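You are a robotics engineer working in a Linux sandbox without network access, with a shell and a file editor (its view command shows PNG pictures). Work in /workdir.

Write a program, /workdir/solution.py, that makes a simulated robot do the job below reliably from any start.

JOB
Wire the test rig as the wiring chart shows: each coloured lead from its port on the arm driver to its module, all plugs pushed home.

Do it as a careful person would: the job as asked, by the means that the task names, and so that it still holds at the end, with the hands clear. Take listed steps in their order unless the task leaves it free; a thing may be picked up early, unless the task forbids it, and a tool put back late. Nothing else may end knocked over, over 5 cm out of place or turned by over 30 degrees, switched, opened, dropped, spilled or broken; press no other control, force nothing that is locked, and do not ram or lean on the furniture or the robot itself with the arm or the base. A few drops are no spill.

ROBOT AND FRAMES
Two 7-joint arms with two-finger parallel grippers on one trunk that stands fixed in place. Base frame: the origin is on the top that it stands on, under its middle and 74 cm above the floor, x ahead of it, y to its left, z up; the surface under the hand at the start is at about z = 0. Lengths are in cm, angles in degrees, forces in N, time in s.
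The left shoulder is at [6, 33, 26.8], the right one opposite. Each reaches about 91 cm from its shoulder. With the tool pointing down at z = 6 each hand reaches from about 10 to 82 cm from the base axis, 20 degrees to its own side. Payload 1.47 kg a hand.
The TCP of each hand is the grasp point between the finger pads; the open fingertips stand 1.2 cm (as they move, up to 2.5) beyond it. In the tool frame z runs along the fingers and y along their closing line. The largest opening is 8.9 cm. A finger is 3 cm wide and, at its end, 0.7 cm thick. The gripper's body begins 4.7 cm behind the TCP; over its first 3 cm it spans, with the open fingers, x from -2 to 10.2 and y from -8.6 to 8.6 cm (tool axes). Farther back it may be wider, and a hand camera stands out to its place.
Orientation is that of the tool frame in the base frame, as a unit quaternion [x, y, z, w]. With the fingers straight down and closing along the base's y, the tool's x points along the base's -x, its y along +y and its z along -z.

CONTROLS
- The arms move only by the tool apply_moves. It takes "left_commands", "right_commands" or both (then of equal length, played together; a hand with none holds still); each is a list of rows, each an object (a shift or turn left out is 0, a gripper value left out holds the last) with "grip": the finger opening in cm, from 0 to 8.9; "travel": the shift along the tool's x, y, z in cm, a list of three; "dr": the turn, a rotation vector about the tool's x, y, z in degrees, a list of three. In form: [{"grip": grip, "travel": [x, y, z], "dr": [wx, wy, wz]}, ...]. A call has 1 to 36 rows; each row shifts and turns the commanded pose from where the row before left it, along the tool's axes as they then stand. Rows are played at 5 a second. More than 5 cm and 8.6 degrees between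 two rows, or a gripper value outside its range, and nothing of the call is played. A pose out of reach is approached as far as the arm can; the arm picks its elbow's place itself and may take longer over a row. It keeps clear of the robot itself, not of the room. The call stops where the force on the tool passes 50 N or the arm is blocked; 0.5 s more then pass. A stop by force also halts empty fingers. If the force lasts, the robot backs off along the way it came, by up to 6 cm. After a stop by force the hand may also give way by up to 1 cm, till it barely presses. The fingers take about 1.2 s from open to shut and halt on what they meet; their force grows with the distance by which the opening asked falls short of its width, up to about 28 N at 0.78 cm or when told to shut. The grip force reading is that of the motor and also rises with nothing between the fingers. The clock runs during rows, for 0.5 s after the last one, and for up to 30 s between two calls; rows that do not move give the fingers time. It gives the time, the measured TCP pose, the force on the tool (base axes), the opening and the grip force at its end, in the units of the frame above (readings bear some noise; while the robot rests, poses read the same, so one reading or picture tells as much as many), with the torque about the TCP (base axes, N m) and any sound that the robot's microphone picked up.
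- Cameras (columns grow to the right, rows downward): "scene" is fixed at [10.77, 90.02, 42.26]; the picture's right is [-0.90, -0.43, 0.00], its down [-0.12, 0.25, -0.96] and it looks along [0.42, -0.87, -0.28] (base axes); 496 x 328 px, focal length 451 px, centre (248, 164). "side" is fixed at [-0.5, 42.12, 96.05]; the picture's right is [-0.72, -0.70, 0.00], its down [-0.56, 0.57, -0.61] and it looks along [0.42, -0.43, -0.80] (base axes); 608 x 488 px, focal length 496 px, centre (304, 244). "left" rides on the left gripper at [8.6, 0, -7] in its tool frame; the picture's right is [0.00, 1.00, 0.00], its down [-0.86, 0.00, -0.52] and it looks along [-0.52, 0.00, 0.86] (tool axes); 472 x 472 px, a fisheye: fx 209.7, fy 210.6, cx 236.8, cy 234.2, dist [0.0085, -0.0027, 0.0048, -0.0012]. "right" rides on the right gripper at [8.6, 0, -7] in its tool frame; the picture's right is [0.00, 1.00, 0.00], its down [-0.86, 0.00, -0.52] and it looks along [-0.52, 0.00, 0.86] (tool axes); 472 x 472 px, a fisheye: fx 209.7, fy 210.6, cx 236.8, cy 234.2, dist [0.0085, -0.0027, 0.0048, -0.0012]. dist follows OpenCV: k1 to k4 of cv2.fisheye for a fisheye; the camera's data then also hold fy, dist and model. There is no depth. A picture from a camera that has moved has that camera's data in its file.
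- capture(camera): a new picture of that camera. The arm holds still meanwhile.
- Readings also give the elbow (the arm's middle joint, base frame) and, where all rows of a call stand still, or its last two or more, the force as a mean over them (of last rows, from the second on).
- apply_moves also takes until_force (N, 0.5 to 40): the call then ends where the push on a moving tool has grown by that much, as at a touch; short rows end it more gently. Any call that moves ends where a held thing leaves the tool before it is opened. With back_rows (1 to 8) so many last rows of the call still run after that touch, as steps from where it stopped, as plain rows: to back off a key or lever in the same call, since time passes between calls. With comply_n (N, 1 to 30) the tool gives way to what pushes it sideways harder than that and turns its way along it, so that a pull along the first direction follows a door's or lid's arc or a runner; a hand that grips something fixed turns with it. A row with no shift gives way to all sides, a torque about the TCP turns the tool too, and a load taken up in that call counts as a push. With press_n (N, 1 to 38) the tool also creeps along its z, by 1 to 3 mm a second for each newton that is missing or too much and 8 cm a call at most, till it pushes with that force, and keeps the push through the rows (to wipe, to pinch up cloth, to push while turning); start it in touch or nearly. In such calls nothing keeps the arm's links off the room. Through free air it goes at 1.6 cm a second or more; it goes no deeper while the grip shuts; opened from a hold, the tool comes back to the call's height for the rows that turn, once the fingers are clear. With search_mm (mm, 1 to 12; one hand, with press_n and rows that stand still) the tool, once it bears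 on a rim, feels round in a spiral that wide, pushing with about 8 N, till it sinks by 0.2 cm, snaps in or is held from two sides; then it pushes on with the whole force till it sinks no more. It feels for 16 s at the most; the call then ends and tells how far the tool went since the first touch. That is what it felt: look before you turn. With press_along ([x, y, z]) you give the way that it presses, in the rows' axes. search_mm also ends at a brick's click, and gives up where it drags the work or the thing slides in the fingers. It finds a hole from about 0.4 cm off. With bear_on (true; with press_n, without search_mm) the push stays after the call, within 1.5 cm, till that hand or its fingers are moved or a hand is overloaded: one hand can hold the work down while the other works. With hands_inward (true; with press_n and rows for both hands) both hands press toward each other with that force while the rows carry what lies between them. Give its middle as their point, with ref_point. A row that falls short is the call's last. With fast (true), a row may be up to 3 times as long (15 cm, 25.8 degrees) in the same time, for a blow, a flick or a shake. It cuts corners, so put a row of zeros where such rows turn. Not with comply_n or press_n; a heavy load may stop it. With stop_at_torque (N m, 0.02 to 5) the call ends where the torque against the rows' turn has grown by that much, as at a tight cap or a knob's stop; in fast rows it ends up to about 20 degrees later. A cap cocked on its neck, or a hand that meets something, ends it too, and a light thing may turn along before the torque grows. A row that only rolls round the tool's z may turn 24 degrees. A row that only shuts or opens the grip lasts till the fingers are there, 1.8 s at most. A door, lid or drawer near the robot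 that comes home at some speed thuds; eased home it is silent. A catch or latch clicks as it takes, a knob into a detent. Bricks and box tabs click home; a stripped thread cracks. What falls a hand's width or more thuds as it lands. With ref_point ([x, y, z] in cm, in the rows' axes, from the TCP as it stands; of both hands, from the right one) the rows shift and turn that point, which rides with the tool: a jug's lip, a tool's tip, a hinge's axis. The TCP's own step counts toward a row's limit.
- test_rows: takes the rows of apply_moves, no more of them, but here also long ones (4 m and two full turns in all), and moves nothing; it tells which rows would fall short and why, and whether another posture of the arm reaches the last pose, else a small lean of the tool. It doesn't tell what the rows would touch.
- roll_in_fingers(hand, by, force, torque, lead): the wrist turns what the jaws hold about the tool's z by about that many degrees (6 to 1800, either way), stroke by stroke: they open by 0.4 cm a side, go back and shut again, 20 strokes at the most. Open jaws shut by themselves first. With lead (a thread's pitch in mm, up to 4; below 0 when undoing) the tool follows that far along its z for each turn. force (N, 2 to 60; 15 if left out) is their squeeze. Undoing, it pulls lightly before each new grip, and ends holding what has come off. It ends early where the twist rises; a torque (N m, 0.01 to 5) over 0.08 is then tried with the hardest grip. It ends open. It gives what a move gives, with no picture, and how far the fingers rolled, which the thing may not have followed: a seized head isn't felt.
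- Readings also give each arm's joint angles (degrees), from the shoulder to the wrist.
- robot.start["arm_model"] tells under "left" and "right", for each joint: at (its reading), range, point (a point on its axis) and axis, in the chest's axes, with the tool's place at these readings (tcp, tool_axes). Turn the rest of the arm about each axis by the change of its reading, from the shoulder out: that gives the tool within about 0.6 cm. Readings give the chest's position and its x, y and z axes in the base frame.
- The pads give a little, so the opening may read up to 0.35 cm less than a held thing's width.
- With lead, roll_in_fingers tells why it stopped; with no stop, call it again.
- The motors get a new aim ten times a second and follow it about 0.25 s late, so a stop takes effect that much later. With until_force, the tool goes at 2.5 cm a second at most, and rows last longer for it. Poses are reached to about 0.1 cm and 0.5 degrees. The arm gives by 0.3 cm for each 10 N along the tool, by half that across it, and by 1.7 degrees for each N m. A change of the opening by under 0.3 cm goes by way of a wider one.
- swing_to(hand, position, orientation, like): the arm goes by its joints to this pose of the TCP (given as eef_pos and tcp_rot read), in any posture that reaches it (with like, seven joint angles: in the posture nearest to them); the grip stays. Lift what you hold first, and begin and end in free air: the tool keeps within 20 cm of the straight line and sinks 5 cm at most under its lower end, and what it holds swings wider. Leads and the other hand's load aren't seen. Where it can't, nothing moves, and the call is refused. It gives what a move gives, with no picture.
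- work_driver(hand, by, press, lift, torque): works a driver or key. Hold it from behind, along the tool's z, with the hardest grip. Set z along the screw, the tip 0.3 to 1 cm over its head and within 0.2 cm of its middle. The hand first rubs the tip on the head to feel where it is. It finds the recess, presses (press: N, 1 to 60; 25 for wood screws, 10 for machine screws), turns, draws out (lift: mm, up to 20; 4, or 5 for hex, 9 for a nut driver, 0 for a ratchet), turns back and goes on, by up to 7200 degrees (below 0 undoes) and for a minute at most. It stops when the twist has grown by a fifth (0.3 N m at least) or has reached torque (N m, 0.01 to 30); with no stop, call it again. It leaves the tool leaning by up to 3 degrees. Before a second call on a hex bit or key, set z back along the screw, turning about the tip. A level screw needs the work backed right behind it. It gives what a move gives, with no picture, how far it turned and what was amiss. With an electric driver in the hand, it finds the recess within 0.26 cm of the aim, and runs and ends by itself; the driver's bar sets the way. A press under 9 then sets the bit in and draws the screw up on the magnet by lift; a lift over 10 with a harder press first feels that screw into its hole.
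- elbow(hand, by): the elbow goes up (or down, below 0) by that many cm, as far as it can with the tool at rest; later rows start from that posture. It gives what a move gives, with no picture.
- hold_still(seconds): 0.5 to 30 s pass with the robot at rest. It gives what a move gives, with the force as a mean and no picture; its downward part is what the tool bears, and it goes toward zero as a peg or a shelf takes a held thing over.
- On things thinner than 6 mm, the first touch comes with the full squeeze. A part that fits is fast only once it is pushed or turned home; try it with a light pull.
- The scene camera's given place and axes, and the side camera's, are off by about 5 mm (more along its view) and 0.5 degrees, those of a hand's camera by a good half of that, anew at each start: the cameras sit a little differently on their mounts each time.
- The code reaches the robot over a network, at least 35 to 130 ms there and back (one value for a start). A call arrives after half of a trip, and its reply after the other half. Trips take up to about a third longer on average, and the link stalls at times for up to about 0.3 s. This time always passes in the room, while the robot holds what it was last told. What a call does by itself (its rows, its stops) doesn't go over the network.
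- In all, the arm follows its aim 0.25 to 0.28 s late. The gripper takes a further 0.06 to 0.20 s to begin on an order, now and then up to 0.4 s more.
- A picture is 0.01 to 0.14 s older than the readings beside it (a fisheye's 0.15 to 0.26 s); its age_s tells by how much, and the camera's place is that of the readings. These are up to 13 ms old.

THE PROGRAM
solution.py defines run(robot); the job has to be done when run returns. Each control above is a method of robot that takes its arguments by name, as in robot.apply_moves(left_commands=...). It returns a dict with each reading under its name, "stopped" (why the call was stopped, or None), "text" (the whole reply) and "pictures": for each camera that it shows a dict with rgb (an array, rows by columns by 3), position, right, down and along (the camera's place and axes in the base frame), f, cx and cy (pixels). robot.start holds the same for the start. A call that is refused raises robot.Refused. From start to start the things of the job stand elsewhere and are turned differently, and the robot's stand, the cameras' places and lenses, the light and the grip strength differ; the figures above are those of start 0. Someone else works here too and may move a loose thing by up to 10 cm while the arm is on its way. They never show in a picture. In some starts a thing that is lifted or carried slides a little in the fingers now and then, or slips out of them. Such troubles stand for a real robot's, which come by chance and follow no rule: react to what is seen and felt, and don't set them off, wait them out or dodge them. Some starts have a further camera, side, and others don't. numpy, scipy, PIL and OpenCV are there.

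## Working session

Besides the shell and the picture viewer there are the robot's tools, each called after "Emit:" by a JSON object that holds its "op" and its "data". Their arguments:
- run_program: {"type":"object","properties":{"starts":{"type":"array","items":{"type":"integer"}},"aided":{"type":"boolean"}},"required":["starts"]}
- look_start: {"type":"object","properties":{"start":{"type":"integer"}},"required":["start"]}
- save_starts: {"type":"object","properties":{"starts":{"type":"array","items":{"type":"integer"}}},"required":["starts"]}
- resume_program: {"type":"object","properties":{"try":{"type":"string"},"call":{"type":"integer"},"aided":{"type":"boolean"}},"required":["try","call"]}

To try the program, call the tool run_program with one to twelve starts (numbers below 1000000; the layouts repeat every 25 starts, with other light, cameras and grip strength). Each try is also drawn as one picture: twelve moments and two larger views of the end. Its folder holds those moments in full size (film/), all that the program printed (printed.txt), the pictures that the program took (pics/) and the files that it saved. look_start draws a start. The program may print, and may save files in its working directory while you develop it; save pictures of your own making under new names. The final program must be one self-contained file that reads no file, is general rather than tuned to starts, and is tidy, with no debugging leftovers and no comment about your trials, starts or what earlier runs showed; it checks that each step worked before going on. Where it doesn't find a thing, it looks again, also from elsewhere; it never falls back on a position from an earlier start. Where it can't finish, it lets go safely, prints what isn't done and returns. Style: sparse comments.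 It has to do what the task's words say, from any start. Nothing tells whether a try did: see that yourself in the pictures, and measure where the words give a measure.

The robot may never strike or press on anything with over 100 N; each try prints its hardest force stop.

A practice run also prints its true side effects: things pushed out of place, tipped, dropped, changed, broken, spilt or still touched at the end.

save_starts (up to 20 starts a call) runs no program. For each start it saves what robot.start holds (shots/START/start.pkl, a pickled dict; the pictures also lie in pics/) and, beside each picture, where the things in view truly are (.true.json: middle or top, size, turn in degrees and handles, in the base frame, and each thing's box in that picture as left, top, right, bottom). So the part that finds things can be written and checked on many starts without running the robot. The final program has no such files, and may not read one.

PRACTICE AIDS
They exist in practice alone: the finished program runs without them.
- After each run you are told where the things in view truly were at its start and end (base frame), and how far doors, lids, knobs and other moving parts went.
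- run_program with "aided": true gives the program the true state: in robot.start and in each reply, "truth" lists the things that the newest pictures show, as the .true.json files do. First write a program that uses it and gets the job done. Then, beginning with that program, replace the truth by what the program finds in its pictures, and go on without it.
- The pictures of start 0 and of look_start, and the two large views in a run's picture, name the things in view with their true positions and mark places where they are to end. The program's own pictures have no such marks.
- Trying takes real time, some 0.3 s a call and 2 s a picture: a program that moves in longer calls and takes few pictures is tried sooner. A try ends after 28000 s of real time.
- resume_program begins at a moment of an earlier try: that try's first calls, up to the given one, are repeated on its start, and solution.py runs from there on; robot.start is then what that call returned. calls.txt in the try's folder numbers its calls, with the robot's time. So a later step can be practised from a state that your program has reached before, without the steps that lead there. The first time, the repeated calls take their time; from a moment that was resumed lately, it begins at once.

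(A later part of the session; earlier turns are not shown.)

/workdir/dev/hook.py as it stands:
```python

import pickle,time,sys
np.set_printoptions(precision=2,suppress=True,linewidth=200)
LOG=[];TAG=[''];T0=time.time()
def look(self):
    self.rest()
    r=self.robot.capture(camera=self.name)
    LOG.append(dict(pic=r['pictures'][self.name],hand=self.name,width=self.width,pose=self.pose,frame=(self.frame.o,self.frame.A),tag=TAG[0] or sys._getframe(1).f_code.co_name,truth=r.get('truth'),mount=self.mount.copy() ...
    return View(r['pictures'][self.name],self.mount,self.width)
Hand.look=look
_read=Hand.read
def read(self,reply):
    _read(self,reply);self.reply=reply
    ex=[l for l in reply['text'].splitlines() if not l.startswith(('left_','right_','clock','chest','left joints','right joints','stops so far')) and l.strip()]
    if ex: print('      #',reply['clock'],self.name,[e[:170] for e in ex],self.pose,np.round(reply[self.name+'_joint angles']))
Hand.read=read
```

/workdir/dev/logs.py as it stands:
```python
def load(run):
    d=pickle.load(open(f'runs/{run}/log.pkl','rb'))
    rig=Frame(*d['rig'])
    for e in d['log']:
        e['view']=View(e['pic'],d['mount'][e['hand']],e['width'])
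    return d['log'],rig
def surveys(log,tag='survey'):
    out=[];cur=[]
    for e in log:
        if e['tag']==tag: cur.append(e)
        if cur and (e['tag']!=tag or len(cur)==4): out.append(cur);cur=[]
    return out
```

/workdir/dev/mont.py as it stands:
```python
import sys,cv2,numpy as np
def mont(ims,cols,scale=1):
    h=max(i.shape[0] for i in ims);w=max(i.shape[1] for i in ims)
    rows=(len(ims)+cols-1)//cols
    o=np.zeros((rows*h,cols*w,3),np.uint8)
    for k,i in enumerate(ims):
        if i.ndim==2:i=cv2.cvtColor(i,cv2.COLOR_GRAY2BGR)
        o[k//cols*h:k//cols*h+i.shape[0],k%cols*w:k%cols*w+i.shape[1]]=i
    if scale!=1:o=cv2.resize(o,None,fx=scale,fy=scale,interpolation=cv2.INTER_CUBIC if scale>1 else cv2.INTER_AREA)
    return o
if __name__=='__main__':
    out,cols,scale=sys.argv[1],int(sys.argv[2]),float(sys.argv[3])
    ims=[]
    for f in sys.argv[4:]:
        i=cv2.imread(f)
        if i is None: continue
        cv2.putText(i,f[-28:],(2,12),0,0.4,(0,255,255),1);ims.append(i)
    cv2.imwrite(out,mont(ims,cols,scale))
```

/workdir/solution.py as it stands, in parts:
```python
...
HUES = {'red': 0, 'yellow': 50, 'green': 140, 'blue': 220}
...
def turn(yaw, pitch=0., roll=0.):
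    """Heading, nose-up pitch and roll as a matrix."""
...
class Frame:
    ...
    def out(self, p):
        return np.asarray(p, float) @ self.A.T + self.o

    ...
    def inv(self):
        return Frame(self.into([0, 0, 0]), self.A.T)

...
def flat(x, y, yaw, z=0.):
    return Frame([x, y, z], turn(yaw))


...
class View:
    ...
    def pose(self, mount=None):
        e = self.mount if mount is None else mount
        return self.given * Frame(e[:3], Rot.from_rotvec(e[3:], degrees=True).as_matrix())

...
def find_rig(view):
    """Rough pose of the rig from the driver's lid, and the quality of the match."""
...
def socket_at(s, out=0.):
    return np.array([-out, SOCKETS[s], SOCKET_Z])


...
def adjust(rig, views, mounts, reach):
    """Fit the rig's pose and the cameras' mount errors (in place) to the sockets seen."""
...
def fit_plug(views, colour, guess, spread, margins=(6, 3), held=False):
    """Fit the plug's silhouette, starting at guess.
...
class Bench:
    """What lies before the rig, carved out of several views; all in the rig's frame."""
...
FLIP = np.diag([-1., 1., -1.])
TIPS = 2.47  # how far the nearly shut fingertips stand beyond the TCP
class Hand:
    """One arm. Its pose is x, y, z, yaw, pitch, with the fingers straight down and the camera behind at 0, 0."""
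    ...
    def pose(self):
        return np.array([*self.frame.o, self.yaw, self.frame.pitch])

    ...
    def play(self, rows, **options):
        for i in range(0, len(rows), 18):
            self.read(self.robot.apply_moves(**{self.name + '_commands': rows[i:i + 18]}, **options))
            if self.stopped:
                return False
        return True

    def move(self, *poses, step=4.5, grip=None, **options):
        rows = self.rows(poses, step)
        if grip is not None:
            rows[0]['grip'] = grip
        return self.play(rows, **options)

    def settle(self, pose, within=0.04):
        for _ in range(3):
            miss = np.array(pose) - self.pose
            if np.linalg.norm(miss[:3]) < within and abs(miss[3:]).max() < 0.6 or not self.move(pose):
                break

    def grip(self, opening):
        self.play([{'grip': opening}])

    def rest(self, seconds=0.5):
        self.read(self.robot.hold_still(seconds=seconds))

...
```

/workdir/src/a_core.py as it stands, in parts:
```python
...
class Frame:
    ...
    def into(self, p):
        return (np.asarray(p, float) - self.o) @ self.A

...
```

```bash
cd /workdir && cat > dev/exp3.py <<'E'

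def run(robot):
    H={n:Hand(robot,n) for n in('left','right')}
    L,R=H.values()
    def J(h,t=''): print('%.1f/%.1f'%(time.time()-T0,h.reply['clock']),t,h.name,h.pose,np.round(h.reply[h.name+'_joint angles']),h.reply[h.name+'_elbow'],h.reply.get(h.name+" joints allow a turn about the tool's z of"))
    def up(h):
        try: h.read(robot.elbow(hand=h.name,by=20));J(h,'   elbow')
        except robot.Refused as e: print('elbow refused',e)
    def swing(h,p,like):
        try:
            h.read(robot.swing_to(hand=h.name,position=list(p[:3]),orientation=list(Rot.from_matrix(turn(*p[3:])@FLIP).as_quat()),like=like));J(h,'swing')
        except robot.Refused as e: print(e)
    J(L);J(R);up(L);up(R)
    R.move([40,-40,32,0,0]);J(R);up(R)
    S=[]
    def scene(t):
        L.rest();S.append((t,robot.capture(camera='scene')['pictures']['scene'],L.frame.o,L.frame.A,L.width))
    L.move([30,55,32,116,0],grip=2.6);J(L);scene('front');L.grip(1.6);scene('front');L.grip(8.9);scene('front')
    L.move([30,55,32,26,0],grip=2.6);J(L);scene('side')
    L.move([38,12,27,0,0],grip=8.9);J(L);up(L)
    rig,sc=find_rig(L.look());print(rig.o,rig.yaw,sc)
    def at(x,y,z,yaw=0,pitch=0): return [*rig.out([x,y,z]),rig.yaw+yaw,pitch]
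    TAG[0]='chart'
    for p in [(42,0,27,0,55),(45,0,22,0,65),(50,0,24,0,60)]:
        L.move(p);J(L);L.look()
    L.move([38,12,27,0,0]);up(L)
    V=[];h=L;TAG[0]='cal'
    for p in [(-6,20,9,0,15),(-7,8,10,30,0),(-7,-4,10,-30,0),(-6,-20,9,0,15)]:
        h.move(at(*p));J(h);V.append(h.look())
    for reach in (1.4,0.6,0.3):
        rig,g=adjust(rig,V,[L.mount],reach)
    print('rig',rig.o,rig.yaw,g,L.mount)
    TAG[0]='survey'
    for p in [(-12,-20,16,0,-15),(-1,-3,16,0,-15),(-14,9,16,0,-15),(-1,20,16,0,-15)]:
        L.move(at(*p));J(L);L.look()
    def probe(h):
        for y in range(-35,46,10):
            o=''
            for x in (18,22,26,32,46):
                o+=' |%d: '%x
                for yaw in (-60,0,60):
                    rows=h.rows([[x,y,12,yaw,0],[x,y,3,yaw,0]],step=30)
                    r=robot.test_rows(**{h.name+'_commands':rows})
                    t=r.get(h.name+' hand would fall short')
                    o+='.' if not t else ('a' if 'another posture' in t else 'X')
                    if t and yaw==0 and x in(18,46): E.append((x,y,t))
            print(h.name,y,o)
    E=[]
    L.move([36,12,16,0,0]);up(L);probe(L);J(L)
    L.move([36,12,30,0,0],[36,48,32,0,0]);J(L);up(L)
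    R.move([36,0,30,0,0],[36,0,16,0,0]);J(R);up(R);probe(R)
    for e in E: print(e)
    pickle.dump(dict(log=LOG,S=S,rig=(rig.o,rig.A),mount={n:h.mount for n,h in H.items()}),open('log.pkl','wb'))
E
cat src/[a-y]_*.py dev/hook.py dev/exp3.py > solution.py
```

```text
(no output)
```

Emit:
{"op": "run_program", "data": {"starts": [15], "aided": true}}

```text
start 15: the program ran to its end; ended at 111 s after 331 calls; force stops 0; side effects: none; picture: runs/009_start15/film.png
truly, at the start (base frame, cm): yellow lead middle [26.9, 3.4, 0.4]; yellow plug middle [37.0, 10.3, 0.8], turned -71.0 degrees; yellow plug middle [39.2, 3.1, 0.8], turned -75.0 degrees; red lead middle [28.4, -16.7, 0.3]; red plug middle [37.6, -9.0, 0.8], turned -64.0 degrees; red plug middle [40.7, -15.5, 0.8], turned -64.0 degrees; green lead middle [26.6, 31.0, 0.3]; green plug middle [36.3, 38.5, 0.8], turned -70.0 degrees; green plug middle [38.8, 31.7, 0.8], turned -70.0 degrees; blue lead middle [33.5, 14.1, 0.3]; blue plug middle [41.6, 23.4, 0.8], turned -57.0 degrees; blue plug middle [45.2, 17.2, 0.8], turned -57.0 degrees; rubber pad middle [35.0, -25.8, 1.4], turned -90.0 degrees; thumb nut middle [26.7, -25.8, 1.5], turned -90.0 degrees; clamp plate middle [43.0, -32.0, 2.3], turned -90.0 degrees; vacuum pump middle [35.0, -32.8, 3.8], turned -90.0 degrees
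truly, at the end (base frame, cm): yellow lead middle [26.9, 3.4, 0.4]; yellow plug middle [37.0, 10.3, 0.8], turned -71.0 degrees; yellow plug middle [39.2, 3.1, 0.8], turned -75.0 degrees; red lead middle [28.4, -16.7, 0.3]; red plug middle [37.6, -9.0, 0.8], turned -64.0 degrees; red plug middle [40.7, -15.5, 0.8], turned -64.0 degrees; green lead middle [26.6, 31.0, 0.3]; green plug middle [36.3, 38.5, 0.8], turned -70.0 degrees; green plug middle [38.8, 31.7, 0.8], turned -70.0 degrees; blue lead middle [33.5, 14.1, 0.3]; blue plug middle [41.6, 23.4, 0.8], turned -57.0 degrees; blue plug middle [45.2, 17.2, 0.8], turned -57.0 degrees; rubber pad middle [35.0, -25.8, 1.4], turned -90.0 degrees; thumb nut middle [26.7, -25.8, 1.5], turned -90.0 degrees; folded red t-shirt middle [29.0, 58.8, 3.1], turned -89.0 degrees; folded red t-shirt middle [29.3, 59.2, 1.0], turned -91.0 degrees
.97  0.11 -0.11] [  50.    0.   -2.  129.    0.   51. -132.] [9.28, -29.28, 56.29] [300.0, -40.0]
      # 94.8 right ['right hand out of reach, approached as far as the arm can: row 1'] [35.75 -0.07 16.04  0.    0.  ] [  50.    0.   -2.  129.    0.   51. -132.]
127.3/94.8    elbow right [35.75 -0.07 16.04  0.    0.  ] [  50.    0.   -2.  129.    0.   51. -132.] [9.28, -29.28, 56.29] None
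right -35  |18: XXX |22: aXa |26: ..a |32: ..a |46: ..a
right -25  |18: XaX |22: aa. |26: ... |32: ... |46: ..a
right -15  |18: ... |22: ... |26: ... |32: ... |46: ...
right -5  |18: ... |22: ... |26: ... |32: ... |46: ...
right 5  |18: ... |22: ... |26: ... |32: ... |46: ...
right 15  |18: ... |22: ... |26: ... |32: ... |46: ...
right 25  |18: X.X |22: ... |26: ... |32: ... |46: ...
right 35  |18: XXX |22: .X. |26: ... |32: XXX |46: XXX
right 45  |18: XXX |22: XXX |26: XXX |32: XXX |46: XXX
(18, -35, 'row 2, 3 (row 2: the arm would meet the other arm; short by 8.7 cm and 0.0 degrees; no clear posture reaches the last pose from here)')
(46, -35, 'row 2, 3 (row 2: the arm is stretched; short by 7.6 cm and 0.0 degrees; no clear posture reaches the last pose from here)')
(18, 25, 'row 2 (row 2: joint 2, 4 at its end (1 is at the shoulder); short by 6.5 cm and 0.0 degrees; another posture of the arm reaches the last pose)')
(18, 35, "row 1, 2 (row 1: the arm would meet the robot's body; short by 7.8 cm and 0.0 degrees; no clear posture reaches the last pose from here)")
(18, 45, 'row 3 (row 3: joint 2, 4, 7 at its end (1 is at the shoulder); short by 3.4 cm and 0.0 degrees; another posture of the arm reaches the last pose)')
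(18, -35, "row 2, 3 (row 2: the arm would meet the robot's body; short by 8.6 cm and 0.0 degrees; no clear posture reaches the last pose from here)")
(18, -25, 'row 3 (row 3: joint 2, 4 at its end (1 is at the shoulder); short by 6.3 cm and 0.0 degrees; another posture of the arm reaches the last pose)')
(18, 35, 'row 2, 3 (row 2: the arm would meet the other arm; short by 8.4 cm and 0.0 degrees; no clear posture reaches the last pose from here)')
(46, 35, 'row 2, 3 (row 2: the arm is stretched; short by 7.5 cm and 0.0 degrees; no clear posture reaches the last pose from here)')
(18, 45, 'row 2, 3 (row 2: the arm would meet the other arm; short by 14.4 cm and 0.0 degrees; no clear posture reaches the last pose from here)')
(46, 45, 'row 2, 3 (row 2: the arm is stretched; short by 16.8 cm and 0.0 degrees; no clear posture reaches the last pose from here)')
```

```bash
cd /workdir && grep -v "^(" runs/009_start15/printed.txt | cut -c1-230 | head -60; cat > /tmp/a.py <<'E'
exec(open('dev/lib.py').read());exec(open('dev/logs.py').read())
d=pickle.load(open('runs/009_start15/log.pkl','rb'))
ims=[]
for t,p,o,A,w in d['S']:
    F=Frame(o,A);cam=Frame(p['position'],np.array([p[k] for k in('right','down','along')]).T)
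    us=np.arange(-11,11,0.05);zs=np.arange(12,-4,-0.05)
    U,Z=np.meshgrid(us,zs)
    P=np.stack([0*U,U,Z],-1) if t=='front' else np.stack([U,0*U,Z],-1)
    q=cam.into(F.out(P));uv=(q[...,:2]/q[...,2:]*p['f']+[p['cx'],p['cy']]).astype(np.float32)
    im=cv2.remap(np.ascontiguousarray(p['rgb'][...,::-1]),uv,None,cv2.INTER_CUBIC)
    im=(255*(im/255)**0.6).astype(np.uint8)
    for u in range(-10,11):
        for z in range(-3,12):
            cv2.circle(im,(int((u+11)*20),int((12-z)*20)),2 if u==0 or z==0 else 1,(0,0,255),-1)
    ims.append(im)
cv2.imwrite('v/a.png',mont(ims,2,1.6))
cv2.imwrite('v/b.png',mont([e['pic']['rgb'][...,::-1] for e in d['log'] if e['tag'] in('chart','cal')],4))
E
python3 /tmp/a.py
```

```text
0.1/0.0  left [39.72 31.51 30.65  0.    0.  ] [  46.  -34.  -33.  130.  -18.   81. -160.] [-1.39, 44.01, 53.59] None
0.1/0.0  right [38.98 -3.89 27.6   0.    0.  ] [  37.   -7.    4.  117.    1.   70. -139.] [7.12, -31.68, 56.28] None
      # 1.4 left ['left hand out of reach, approached as far as the arm can: row 1'] [39.73 31.51 30.63  0.   -0.11] [  17.  -28.  -12.  130.   -6.   78. -172.]
1.1/1.4    elbow left [39.73 31.51 30.63  0.   -0.11] [  17.  -28.  -12.  130.   -6.   78. -172.] [-2.62, 36.92, 54.99] None
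      # 2.3 right ['right hand out of reach, approached as far as the arm can: row 1'] [38.98 -3.89 27.6   0.    0.  ] [  37.   -7.    4.  117.    1.   70. -139.]
1.8/2.3    elbow right [38.98 -3.89 27.6   0.    0.  ] [  37.   -7.    4.  117.    1.   70. -139.] [7.12, -31.68, 56.28] None
3.6/4.8  right [ 40.01 -39.95  32.07   0.11   0.  ] [  30.  -32.  -32.  126.  -16.   82. -175.] [-2.62, -41.3, 54.16] [360.0, -60.0]
      # 5.8 right ['right hand out of reach, approached as far as the arm can: row 1'] [ 40.02 -39.93  32.08   0.     0.  ] [  30.  -32.  -32.  126.  -16.   82. -175.]
4.3/5.8    elbow right [ 40.02 -39.93  32.08   0.     0.  ] [  30.  -32.  -32.  126.  -16.   82. -175.] [-2.62, -41.3, 54.16] None
7.1/9.8  left [ 29.87  54.92  32.06 115.83  -0.35] [-21. -32. -17. 130.  -9.  81. -98.] [-5.24, 30.25, 54.38] [150.0, -360.0]
16.9/19.7  left [30.19 55.07 32.   25.77  0.05] [   5.  -38.  -34.  128.  -20.   85. -175.] [-8.21, 37.35, 52.7] [60.0, -360.0]
20.6/23.9  left [37.99 11.8  27.12 -0.23 -0.34] [  39.  -18.   -5.  128.   -1.   70. -146.] [3.29, 35.72, 56.13] [30.0, -360.0]
      # 24.8 left ['left hand out of reach, approached as far as the arm can: row 1'] [37.99 11.8  27.11 -0.23 -0.23] [  39.  -18.   -5.  128.   -1.   70. -146.]
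21.3/24.8    elbow left [37.99 11.8  27.11 -0.23 -0.23] [  39.  -18.   -5.  128.   -1.   70. -146.] [3.29, 35.72, 56.13] None
[47.39 11.82  0.  ] 0.0 0.7688302397727966
26.2/29.1  left [41.97  0.2  26.93 -0.35 55.03] [ 22. -16.  31. 140. -67.  38. -76.] [1.43, 31.73, 56.33] [100.0, -320.0]
29.4/31.4  left [44.92 -0.17 21.99  0.77 64.84] [ 18.  -3.  37. 139. -94.  47. -49.] [7.28, 29.13, 56.2] [120.0, -220.0]
32.3/33.7  left [50.11 -0.03 23.74  0.   60.26] [ 14.   0.  33. 131. -92.  40. -60.] [9.61, 29.36, 55.82] [110.0, -230.0]
      # 38.5 left ['left hand out of reach, approached as far as the arm can: row 1'] [37.95 12.11 27.32 -0.23 -0.23] [  29.  -18.    4.  128.    1.   70. -148.]
37.4/38.5    elbow left [37.95 12.11 27.32 -0.23 -0.23] [  29.  -18.    4.  128.    1.   70. -148.] [2.15, 34.98, 56.35] None
38.7/40.5  left [41.39 31.83  9.02 -0.1  15.06] [  13.  -15.  -14.  164.  -12.   16. -170.] [3.77, 34.8, 56.64] [40.0, -360.0]
42.8/43.6  left [40.31 19.78  9.98 30.13  0.06] [  19.   -7.    2.  148.    0.   39. -129.] [7.66, 32.19, 56.62] [40.0, -310.0]
47.8/47.4  left [ 40.57   7.9    9.98 -30.13  -0.08] [  28.    4.    8.  136.   -1.   41. -174.] [11.95, 29.15, 55.87] [0.0, -350.0]
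51.4/50.4  left [41.46 -8.26  9.06  0.09 14.95] [  46.   20.    6.  119.  -25.   35. -108.] [15.99, 21.85, 52.42] [70.0, -340.0]
rig [47.48 12.    0.  ] 0.045776247368981365 [16] [ 0.33 -0.01  0.27 -0.16 -0.23 -0.09]
55.6/54.0  left [ 35.33  -7.94  15.99   0.06 -14.82] [  34.   18.   17.  106.    7.   66. -132.] [16.48, 24.14, 53.29] [80.0, -320.0]
58.9/56.8  left [ 46.39   8.75  16.2   -0.24 -15.06] [  19.   15.    9.  108.    5.   71. -154.] [17.38, 28.14, 53.86] [20.0, -340.0]
62.5/59.8  left [ 33.41  21.04  15.97  -0.13 -14.59] [  14.  -17.    5.  144.    7.   67. -164.] [2.47, 33.25, 56.41] [10.0, -360.0]
66.7/64.1  left [ 46.58  32.31  16.     0.32 -15.06] [ 104.  -51.  -86.  118.  -44.   87. -142.] [16.48, 53.55, 45.52] [40.0, -350.0]
      # 68.7 left ['left hand out of reach, approached as far as the arm can: row 1'] [35.99 11.89 15.78 -0.11 -0.34] [  74.  -18.  -37.  144.  -14.   52. -134.]
71.1/68.7    elbow left [35.99 11.89 15.78 -0.11 -0.34] [  74.  -18.  -37.  144.  -14.   52. -134.] [7.56, 38.56, 55.83] None
left -35  |18: XXX |22: .X. |26: ... |32: XXX |46: XXX
left -25  |18: X.X |22: ... |26: ... |32: ... |46: ...
left -15  |18: ... |22: ... |26: ... |32: ... |46: ...
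left -5  |18: ... |22: ... |26: ... |32: ... |46: ...
left 5  |18: ... |22: ... |26: ... |32: ... |46: ...
left 15  |18: ... |22: ... |26: ... |32: ... |46: ...
left 25  |18: XaX |22: ... |26: ... |32: ... |46: a..
left 35  |18: XXX |22: aXa |26: a.. |32: a.. |46: a..
left 45  |18: aaX |22: a.. |26: a.. |32: a.. |46: a..
122.0/68.7  left [35.99 11.89 15.78 -0.11 -0.34] [  74.  -18.  -37.  144.  -14.   52. -134.] [7.56, 38.56, 55.83] None
124.0/89.3  left [36.05 47.98 32.01 -0.11  0.34] [  51.  -56.  -48.  125.  -38.   97. -167.] [-4.89, 52.8, 46.15] [50.0, -360.0]
      # 90.4 left ['left hand out of reach, approached as far as the arm can: row 1'] [36.04 47.94 32.04 -0.11  0.34] [  40.  -47.  -45.  126.  -31.   90. -175.]
124.6/90.4    elbow left [36.04 47.94 32.04 -0.11  0.34] [  40.  -47.  -45.  126.  -31.   90. -175.] [-6.16, 48.15, 49.64] None
126.7/93.8  right [35.73 -0.05 15.97  0.11 -0.11] [  50.    0.   -2.  129.    0.   51. -132.] [9.28, -29.28, 56.29] [300.0, -40.0]
      # 94.8 right ['right hand out of reach, approached as far as the arm can: row 1'] [35.75 -0.07 16.04  0.    0.  ] [  50.    0.   -2.  129.    0.   51. -132.]
127.3/94.8    elbow right [35.75 -0.07 16.04  0.    0.  ] [  50.    0.   -2.  129.    0.   51. -132.] [9.28, -29.28, 56.29] None
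right -35  |18: XXX |22: aXa |26: ..a |32: ..a |46: ..a
right -25  |18: XaX |22: aa. |26: ... |32: ... |46: ..a
right -15  |18: ... |22: ... |26: ... |32: ... |46: ...
right -5  |18: ... |22: ... |26: ... |32: ... |46: ...
right 5  |18: ... |22: ... |26: ... |32: ... |46: ...
right 15  |18: ... |22: ... |26: ... |32: ... |46: ...
right 25  |18: X.X |22: ... |26: ... |32: ... |46: ...
right 35  |18: XXX |22: .X. |26: ... |32: XXX |46: XXX
right 45  |18: XXX |22: XXX |26: XXX |32: XXX |46: XXX
```

View /workdir/v/a.png

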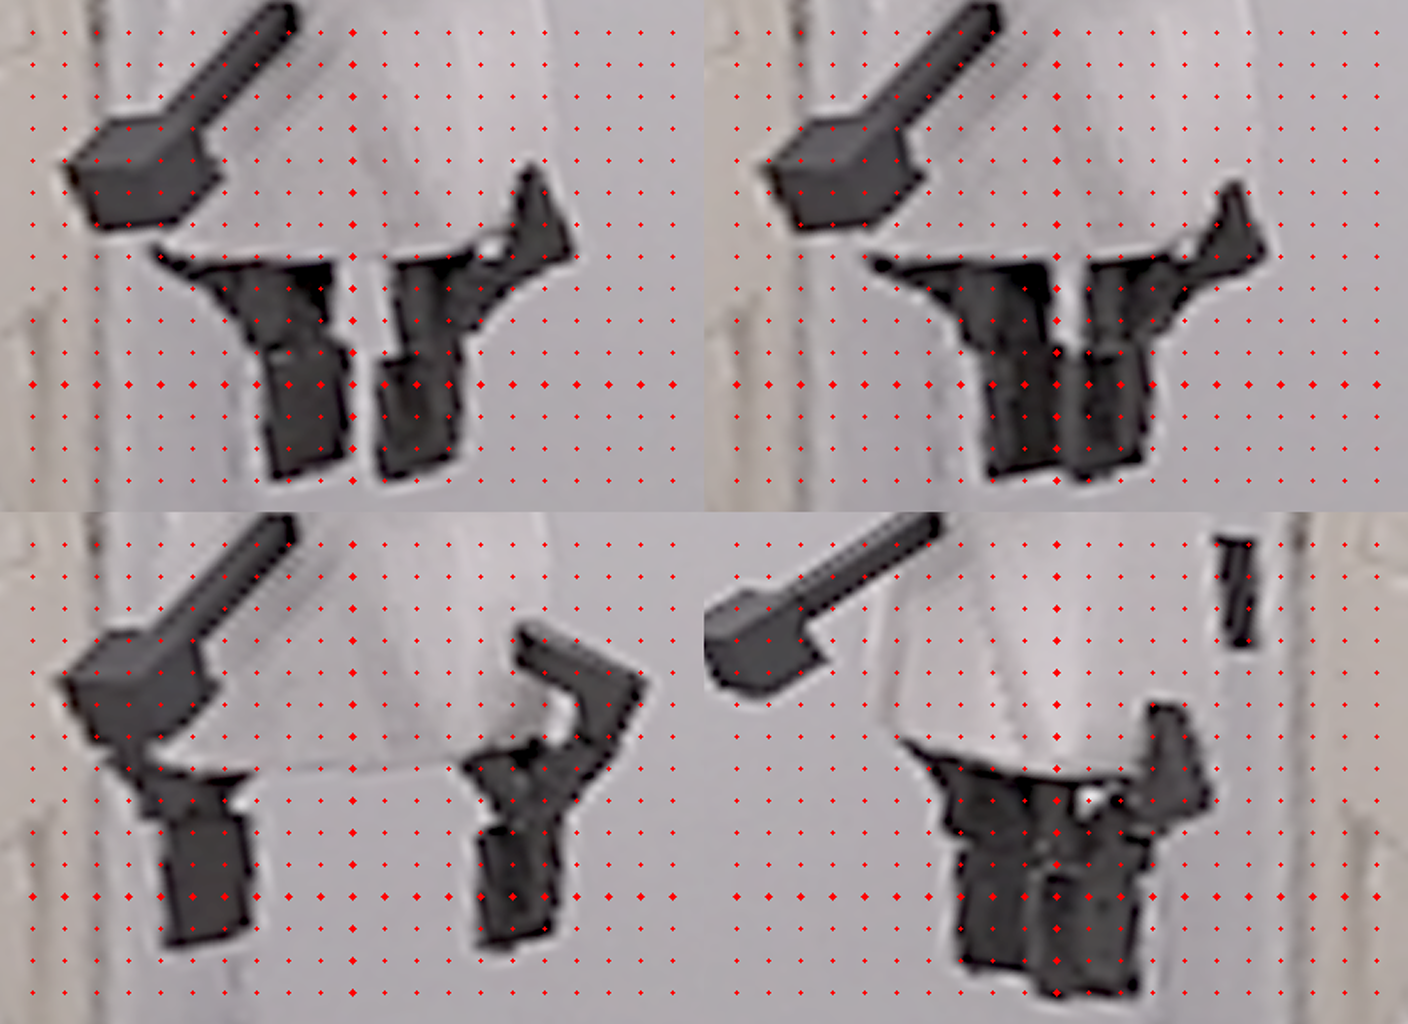

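View /workdir/v/b.png

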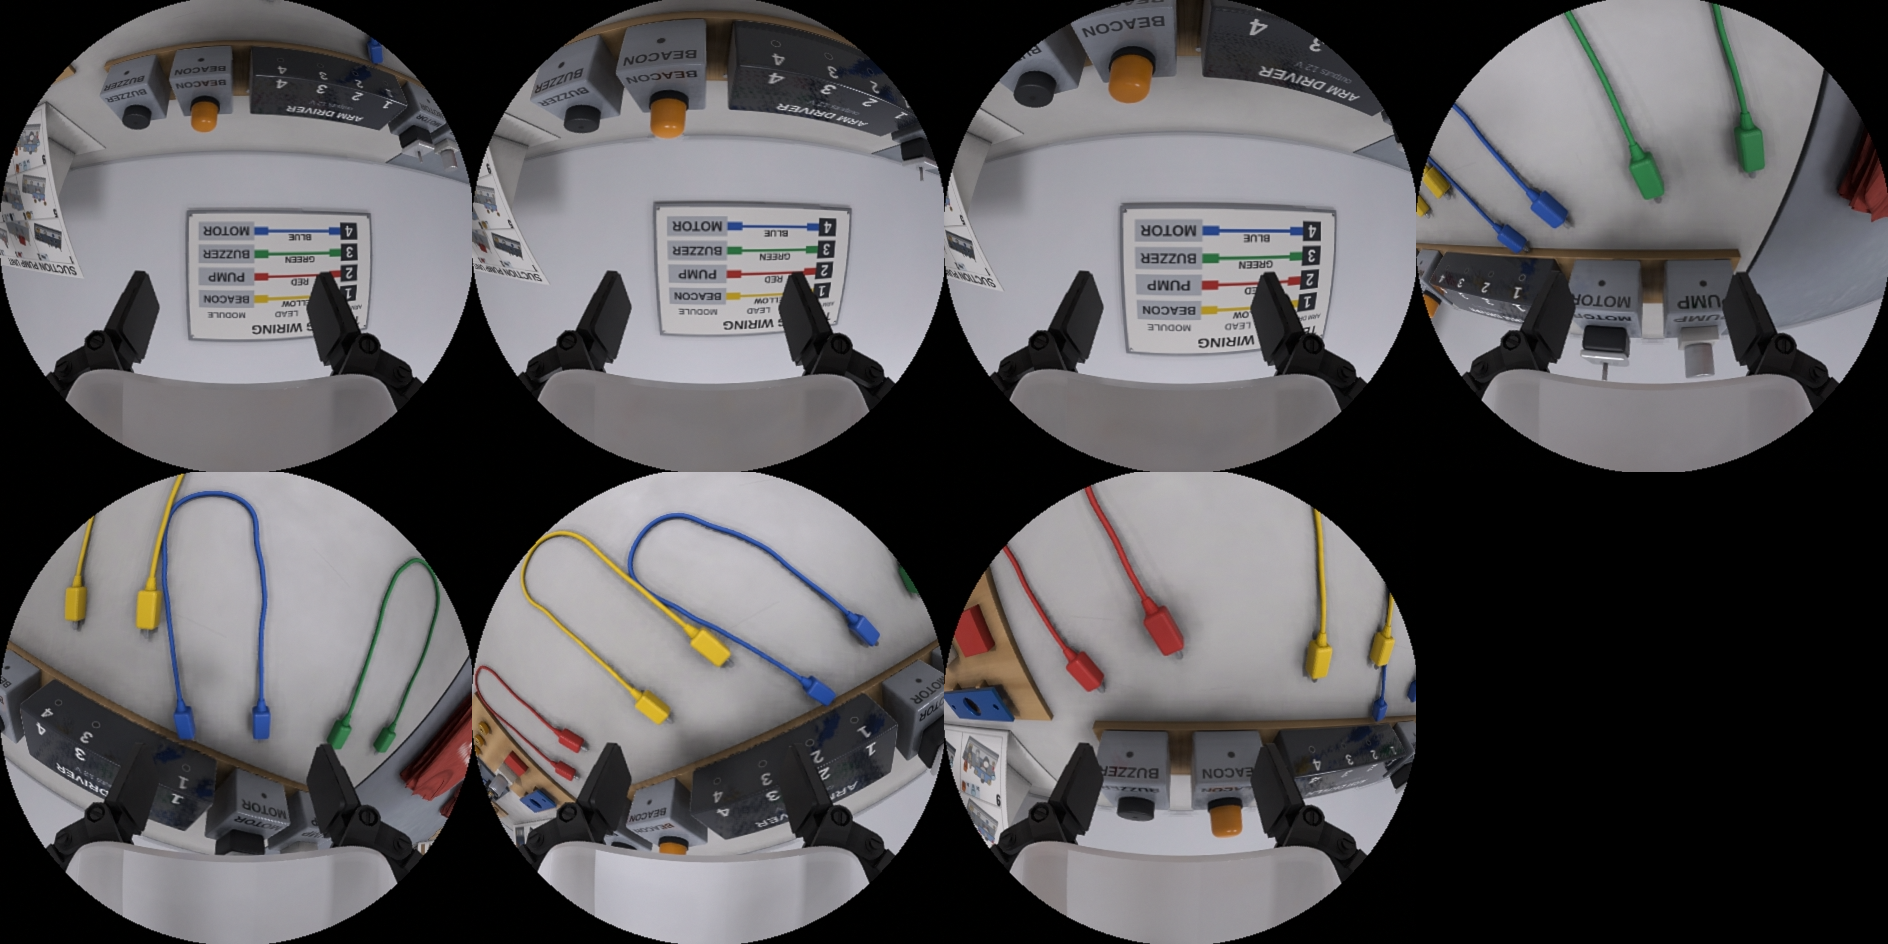

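```bash
cd /workdir && cat > dev/exp4.py <<'E'

def run(robot):
    H={n:Hand(robot,n) for n in('left','right')}
    L,R=H.values()
    def J(h,t=''): print('%.1f/%.1f'%(time.time()-T0,h.reply['clock']),t,h.name,h.pose,np.round(h.reply[h.name+'_joint angles']),h.force,h.width)
    def up(h): h.read(robot.elbow(hand=h.name,by=20))
    R.move([36,-48,32,0,0]);J(R)
    S=[]
    def scene(t):
        L.rest();S.append((t,robot.capture(camera='scene')['pictures']['scene'],L.frame.o,L.frame.A,L.width))
    sc=robot.start['pictures']['scene'];a=np.array(sc['along']);p=np.array(sc['position'])+40*a;yaw=np.degrees(np.arctan2(a[1],a[0]))+180;print(p,yaw)
    L.move([*p,yaw,16],grip=2.6);J(L);scene('front')
    L.move([*p,yaw-90,0]);J(L);scene('side')
    L.move([38,12,27,0,0],grip=8.9);up(L)
    rig,sc=find_rig(L.look());print(rig.o,rig.yaw,sc)
    def at(x,y,z,yaw=0,pitch=0): return [*rig.out([x,y,z]),rig.yaw+yaw,pitch]
    V=[];h=L;TAG[0]='cal'
    for p in [(-7,19,9,10,15),(-7,8,10,40,0),(-7,-4,10,-30,0),(-6,-20,9,0,15)]:
        h.move(at(*p));J(h);V.append(h.look())
    for reach in (1.4,0.6,0.3):
        rig,g=adjust(rig,V,[L.mount],reach)
    print('rig',rig.o,rig.yaw,g,L.mount)
    def survey():
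        TAG[0]='survey';vs=[];L.move([*L.pose[:2],16,L.yaw,0],grip=8.9)
        for p in [(-13,-20,16,0,-15),(-1,-5,16,0,-15),(-14,7,16,0,-15),(-2,19,16,15,-15)]:
            L.move(at(*p));vs.append(L.look())
        J(L);b=Bench(vs,rig);TAG[0]=''
        for c in HUES: print('  ',c,[(p.socket,p.pose.o,round(p.pose.yaw),round(p.pose.pitch),round(p.quality,2)) for p in b.plugs[c]])
        return b
    b=survey()
    L.move(at(-8,-3,12,0,0),grip=2.6);up(L)
    for x,yaw in [(-2,0),(-2.7,40),(-3.3,40),(-3.9,40),(-4.5,40),(-2.7,20),(-3.2,20)]:
        L.move(at(x,-3,8,yaw));L.move(at(x,-3,2.8,yaw),step=0.4,until_force=3)
        print('touch',x,yaw,rig.into(L.frame.o),L.force,bool(L.stopped));L.move(at(x,-3,8,yaw))
    # wire grasp
    k=int(np.argmax([p.pose.o[0] for p in b.plugs['blue']]));W=b.wires['blue'][::-1 if k else 1];print(W[:12].T)
    g=W[5];d=W[3]-W[7];yaw=np.degrees(np.arctan2(d[1],d[0]))
    L.move(at(*g[:2],9,yaw),grip=1.8);L.look()
    L.move(at(*g[:2],3.5,yaw));L.move(at(*g[:2],2.3,yaw),step=0.2,until_force=3);J(L,'down')
    L.move(L.pose+[0,0,0.08,0,0]);L.grip(0);J(L,'shut');L.look()
    L.move(L.pose+[0,0,1,0,0]);J(L,'lift');L.look()
    L.move(at(g[0]-5,g[1]+2,L.pose[2],0),step=1,until_force=5);J(L,'tug');L.look()
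    L.move(L.pose-[0,0,0.8,0,0]);L.grip(1.8);L.move(L.pose+[0,0,8,0,0])
    b=survey()
    def job(b,colour,key,s,back,lean,press):
        p=max([p for p in b.plugs[colour] if p.socket is None],key=key);P=rig*flat(*p.pose.o[:2],p.pose.yaw,0.8)
        def grasp(P):
            tip=P.out([-back,0,0]);tip[2]=0.5 if not lean else 0.2+1.5*np.sin(np.radians(lean))
            return np.array([*(tip+turn(P.yaw,lean)@[0,0,TIPS]),P.yaw,lean])
        L.move([*L.pose[:2],14,L.yaw,0],grasp(P)*[1,1,0,1,1]+[0,0,14,0,0],grasp(P)+[0,0,5.5,0,0],grip=3.2)
        P,ov=fit_plug([L.look()],colour,P,(0.3,0.3,0,5,0,0));print('pre',rig.into(P.o),P.yaw,ov)
        L.move(grasp(P)+[0,0,1.5,0,0],grip=2.8);L.move(grasp(P),step=0.5,until_force=4);J(L,'down');print(L.pose-grasp(P))
        L.grip(0);G=L.frame.inv()*P;print('G',G.o,G.yaw,G.pitch);G=Frame(G.o,turn(0,G.pitch))
        def inhand(v,G,sp):
            Q,ov=fit_plug([v],colour,h.frame*G,sp,held=True);G=h.frame.inv()*Q;print('  inhand',G.o,'%.1f %.1f'%(G.yaw,G.pitch),np.array(ov),h.width);return G
        v=L.look();G=inhand(v,G,(0.3,0.1,0,0,0,0));inhand(v,G,(0.3,0.1,0.3,0,5,0))
        def hp(out,dz=0):
            F=rig*Frame(socket_at(s,out)+[0,0,dz])*G.inv();return [*F.o,F.yaw,F.pitch]
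        L.move(L.pose+[0,0,7,0,0],hp(6,4),hp(2.5),step=3);J(L,'carried')
        v=L.look();inhand(v,G,(0.3,0.1,0.3,0,5,0))
        L.move(hp(1.3));L.settle(hp(1.3),0.06);J(L,'aligned')
        L.play([{'grip':0}]*4,press_n=press,search_mm=4,press_along=[-1,0,0] if not lean else list(FLIP@L.frame.A.T@rig.A[:,0]));J(L,'pressed')
        print('   at',rig.into((L.frame*G).o)-socket_at(s));L.grip(2.6);J(L,'open');L.move(L.pose+[-0.2,0,7,0,0])
    job(b,'yellow',lambda p:-p.pose.o[1],6,2.9,15,18)
    job(b,'blue',lambda p:p.pose.o[1],1,1.95,0,18)
    b=survey()
    pickle.dump(dict(log=LOG,S=S,rig=(rig.o,rig.A),mount={n:h.mount for n,h in H.items()}),open('log.pkl','wb'))
E
cat src/[a-y]_*.py dev/hook.py dev/exp4.py > solution.py
```

```text
(no output)
```

Emit:
{"op": "run_program", "data": {"starts": [15], "aided": true}}

```text
start 15: the program ran to its end; ended at 206 s after 139 calls; force stops 0; side effects: none; picture: runs/010_start15/film.png
truly, at the start (base frame, cm): yellow lead middle [26.9, 3.4, 0.4]; yellow plug middle [37.0, 10.3, 0.8], turned -71.0 degrees; yellow plug middle [39.2, 3.1, 0.8], turned -75.0 degrees; red lead middle [28.4, -16.7, 0.3]; red plug middle [37.6, -9.0, 0.8], turned -64.0 degrees; red plug middle [40.7, -15.5, 0.8], turned -64.0 degrees; green lead middle [26.6, 31.0, 0.3]; green plug middle [36.3, 38.5, 0.8], turned -70.0 degrees; green plug middle [38.8, 31.7, 0.8], turned -70.0 degrees; blue lead middle [33.5, 14.1, 0.3]; blue plug middle [41.6, 23.4, 0.8], turned -57.0 degrees; blue plug middle [45.2, 17.2, 0.8], turned -57.0 degrees; rubber pad middle [35.0, -25.8, 1.4], turned -90.0 degrees; thumb nut middle [26.7, -25.8, 1.5], turned -90.0 degrees; clamp plate middle [43.0, -32.0, 2.3], turned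 -90.0 degrees; vacuum pump middle [35.0, -32.8, 3.8], turned -90.0 degrees
truly, at the end (base frame, cm): yellow lead middle [31.3, -0.7, 1.2]; yellow plug middle [37.1, 10.4, 0.8], turned -62.0 degrees; yellow plug middle [46.0, -3.5, 4.0], turned -90.0 degrees; red lead middle [28.4, -16.7, 0.3]; red plug middle [37.6, -9.0, 0.8], turned -64.0 degrees; red plug middle [40.7, -15.5, 0.8], turned -64.0 degrees; green lead middle [26.6, 31.0, 0.3]; green plug middle [36.3, 38.5, 0.8], turned -70.0 degrees; green plug middle [38.8, 31.7, 0.8], turned -70.0 degrees; blue lead middle [32.5, 23.7, 1.4]; blue plug middle [45.9, 27.5, 4.1], turned -90.0 degrees; blue plug middle [41.5, 15.8, 0.8], turned -98.0 degrees; relay middle [35.0, -39.0, 2.4], turned -90.0 degrees; vacuum pump middle [35.0, -32.8, 3.8], turned -90.0 degrees; pump chassis middle [31.0, -57.0, 4.1], turned -90.0 degrees; thumb nut middle [26.7, -38.2, 1.5], turned -90.0 degrees
  # 165.2 left ['the left tool went since the first touch: [0.72, -0.04, 0.1]', 'heard: snap', 'stopped in row 4 (left hand): it sank and bears again, or is held from two sides; the commanded pose is now the measured one'] [44.13 -3.52  6.47 -0.24 12.97] [  17.   24.   30.  121.  -39.   36. -105.]
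165.7/165.2 pressed left [44.13 -3.52  6.47 -0.24 12.97] [  17.   24.   30.  121.  -39.   36. -105.] [-7.7   1.14  1.81] 1.59
   at [ 0.01 -0.02 -0.01]
166.5/166.4 open left [44.13 -3.53  6.47 -0.24 13.1 ] [  17.   24.   30.  121.  -39.   36. -105.] [-0.29  0.15  0.14] 2.59
pre [-4.55 11.95  0.8 ] 15.987223469292054 [np.float64(0.9605614991793365)]
173.2/174.4 down left [41.1  23.37  2.97 16.21  0.11] [ -11.    5.   26.  151.   -5.   25. -145.] [ 0.   0.1 -0.2] 2.79
[ 0.01 -0.08  0.    0.22  0.11]
G [ 1.96  0.07 -2.16] -0.22434812954056293 -0.11351016147403144
  inhand [ 1.98  0.   -2.16] -0.0 -0.1 [0.95] 1.6
  inhand [ 1.97  0.   -2.18] -0.0 -1.3 [0.95] 1.6
180.5/179.3 carried left [43.16 27.54  6.28  0.11  0.23] [ -12.    0.   20.  148.   -0.   31. -171.] [ 0.2  0.  -0.7] 1.6
  inhand [ 2.06 -0.   -2.23] -0.0 2.0 [0.95] 1.6
187.8/184.0 aligned left [44.27 27.56  6.19  0.11  0.23] [ -12.    2.   20.  146.   -2.   32. -170.] [0.6 0.3 0.1] 1.6
      # 187.9 left ['the left tool went since the first touch: [0.69, 0.03, 0.12]', 'heard: snap', 'stopped in row 4 (left hand): it sank and bears again, or is held from two sides; the commanded pose is now the measured one'] [45.71 27.55  6.28 -0.13 -2.98] [ -12.    6.   19.  140.   -2.   37. -171.]
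193.8/187.9 pressed left [45.71 27.55  6.28 -0.13 -2.98] [ -12.    6.   19.  140.   -2.   37. -171.] [-7.83 -0.37  2.7 ] 1.6
   at [ 0.06 -0.01  0.02]
195.3/189.1 open left [45.72 27.55  6.28 -0.13 -2.98] [ -12.    6.   19.  140.   -2.   37. -171.] [-0.34  0.07  0.08] 2.62
211.7/205.9  left [ 45.37  31.11  15.95  15.11 -14.91] [ -17.    2.   17.  125.    4.   68. -166.] [ 0.26 -0.06  0.18] 8.86
   red [(None, array([ -8.55, -20.42,   0.86]), 25, 0, np.float64(0.92)), (None, array([ -5.44, -26.89,   0.87]), 26, 0, np.float64(0.91))]
   yellow [(6, array([  0.04, -15.5 ,   4.  ]), 0, 0, np.float64(0.89)), (None, array([-9.09, -0.89,  0.9 ]), 28, 1, np.float64(0.92))]
   green [(None, array([-7.25, 20.21,  0.82]), 21, 0, np.float64(0.94)), (None, array([-9.75, 27.03,  0.8 ]), 21, 0, np.float64(0.92))]
   blue [(1, array([ 0.07, 15.5 ,  4.  ]), 0, 0, np.float64(0.81)), (None, array([-4.42,  3.6 ,  0.89]), -8, 1, np.float64(0.91))]
```

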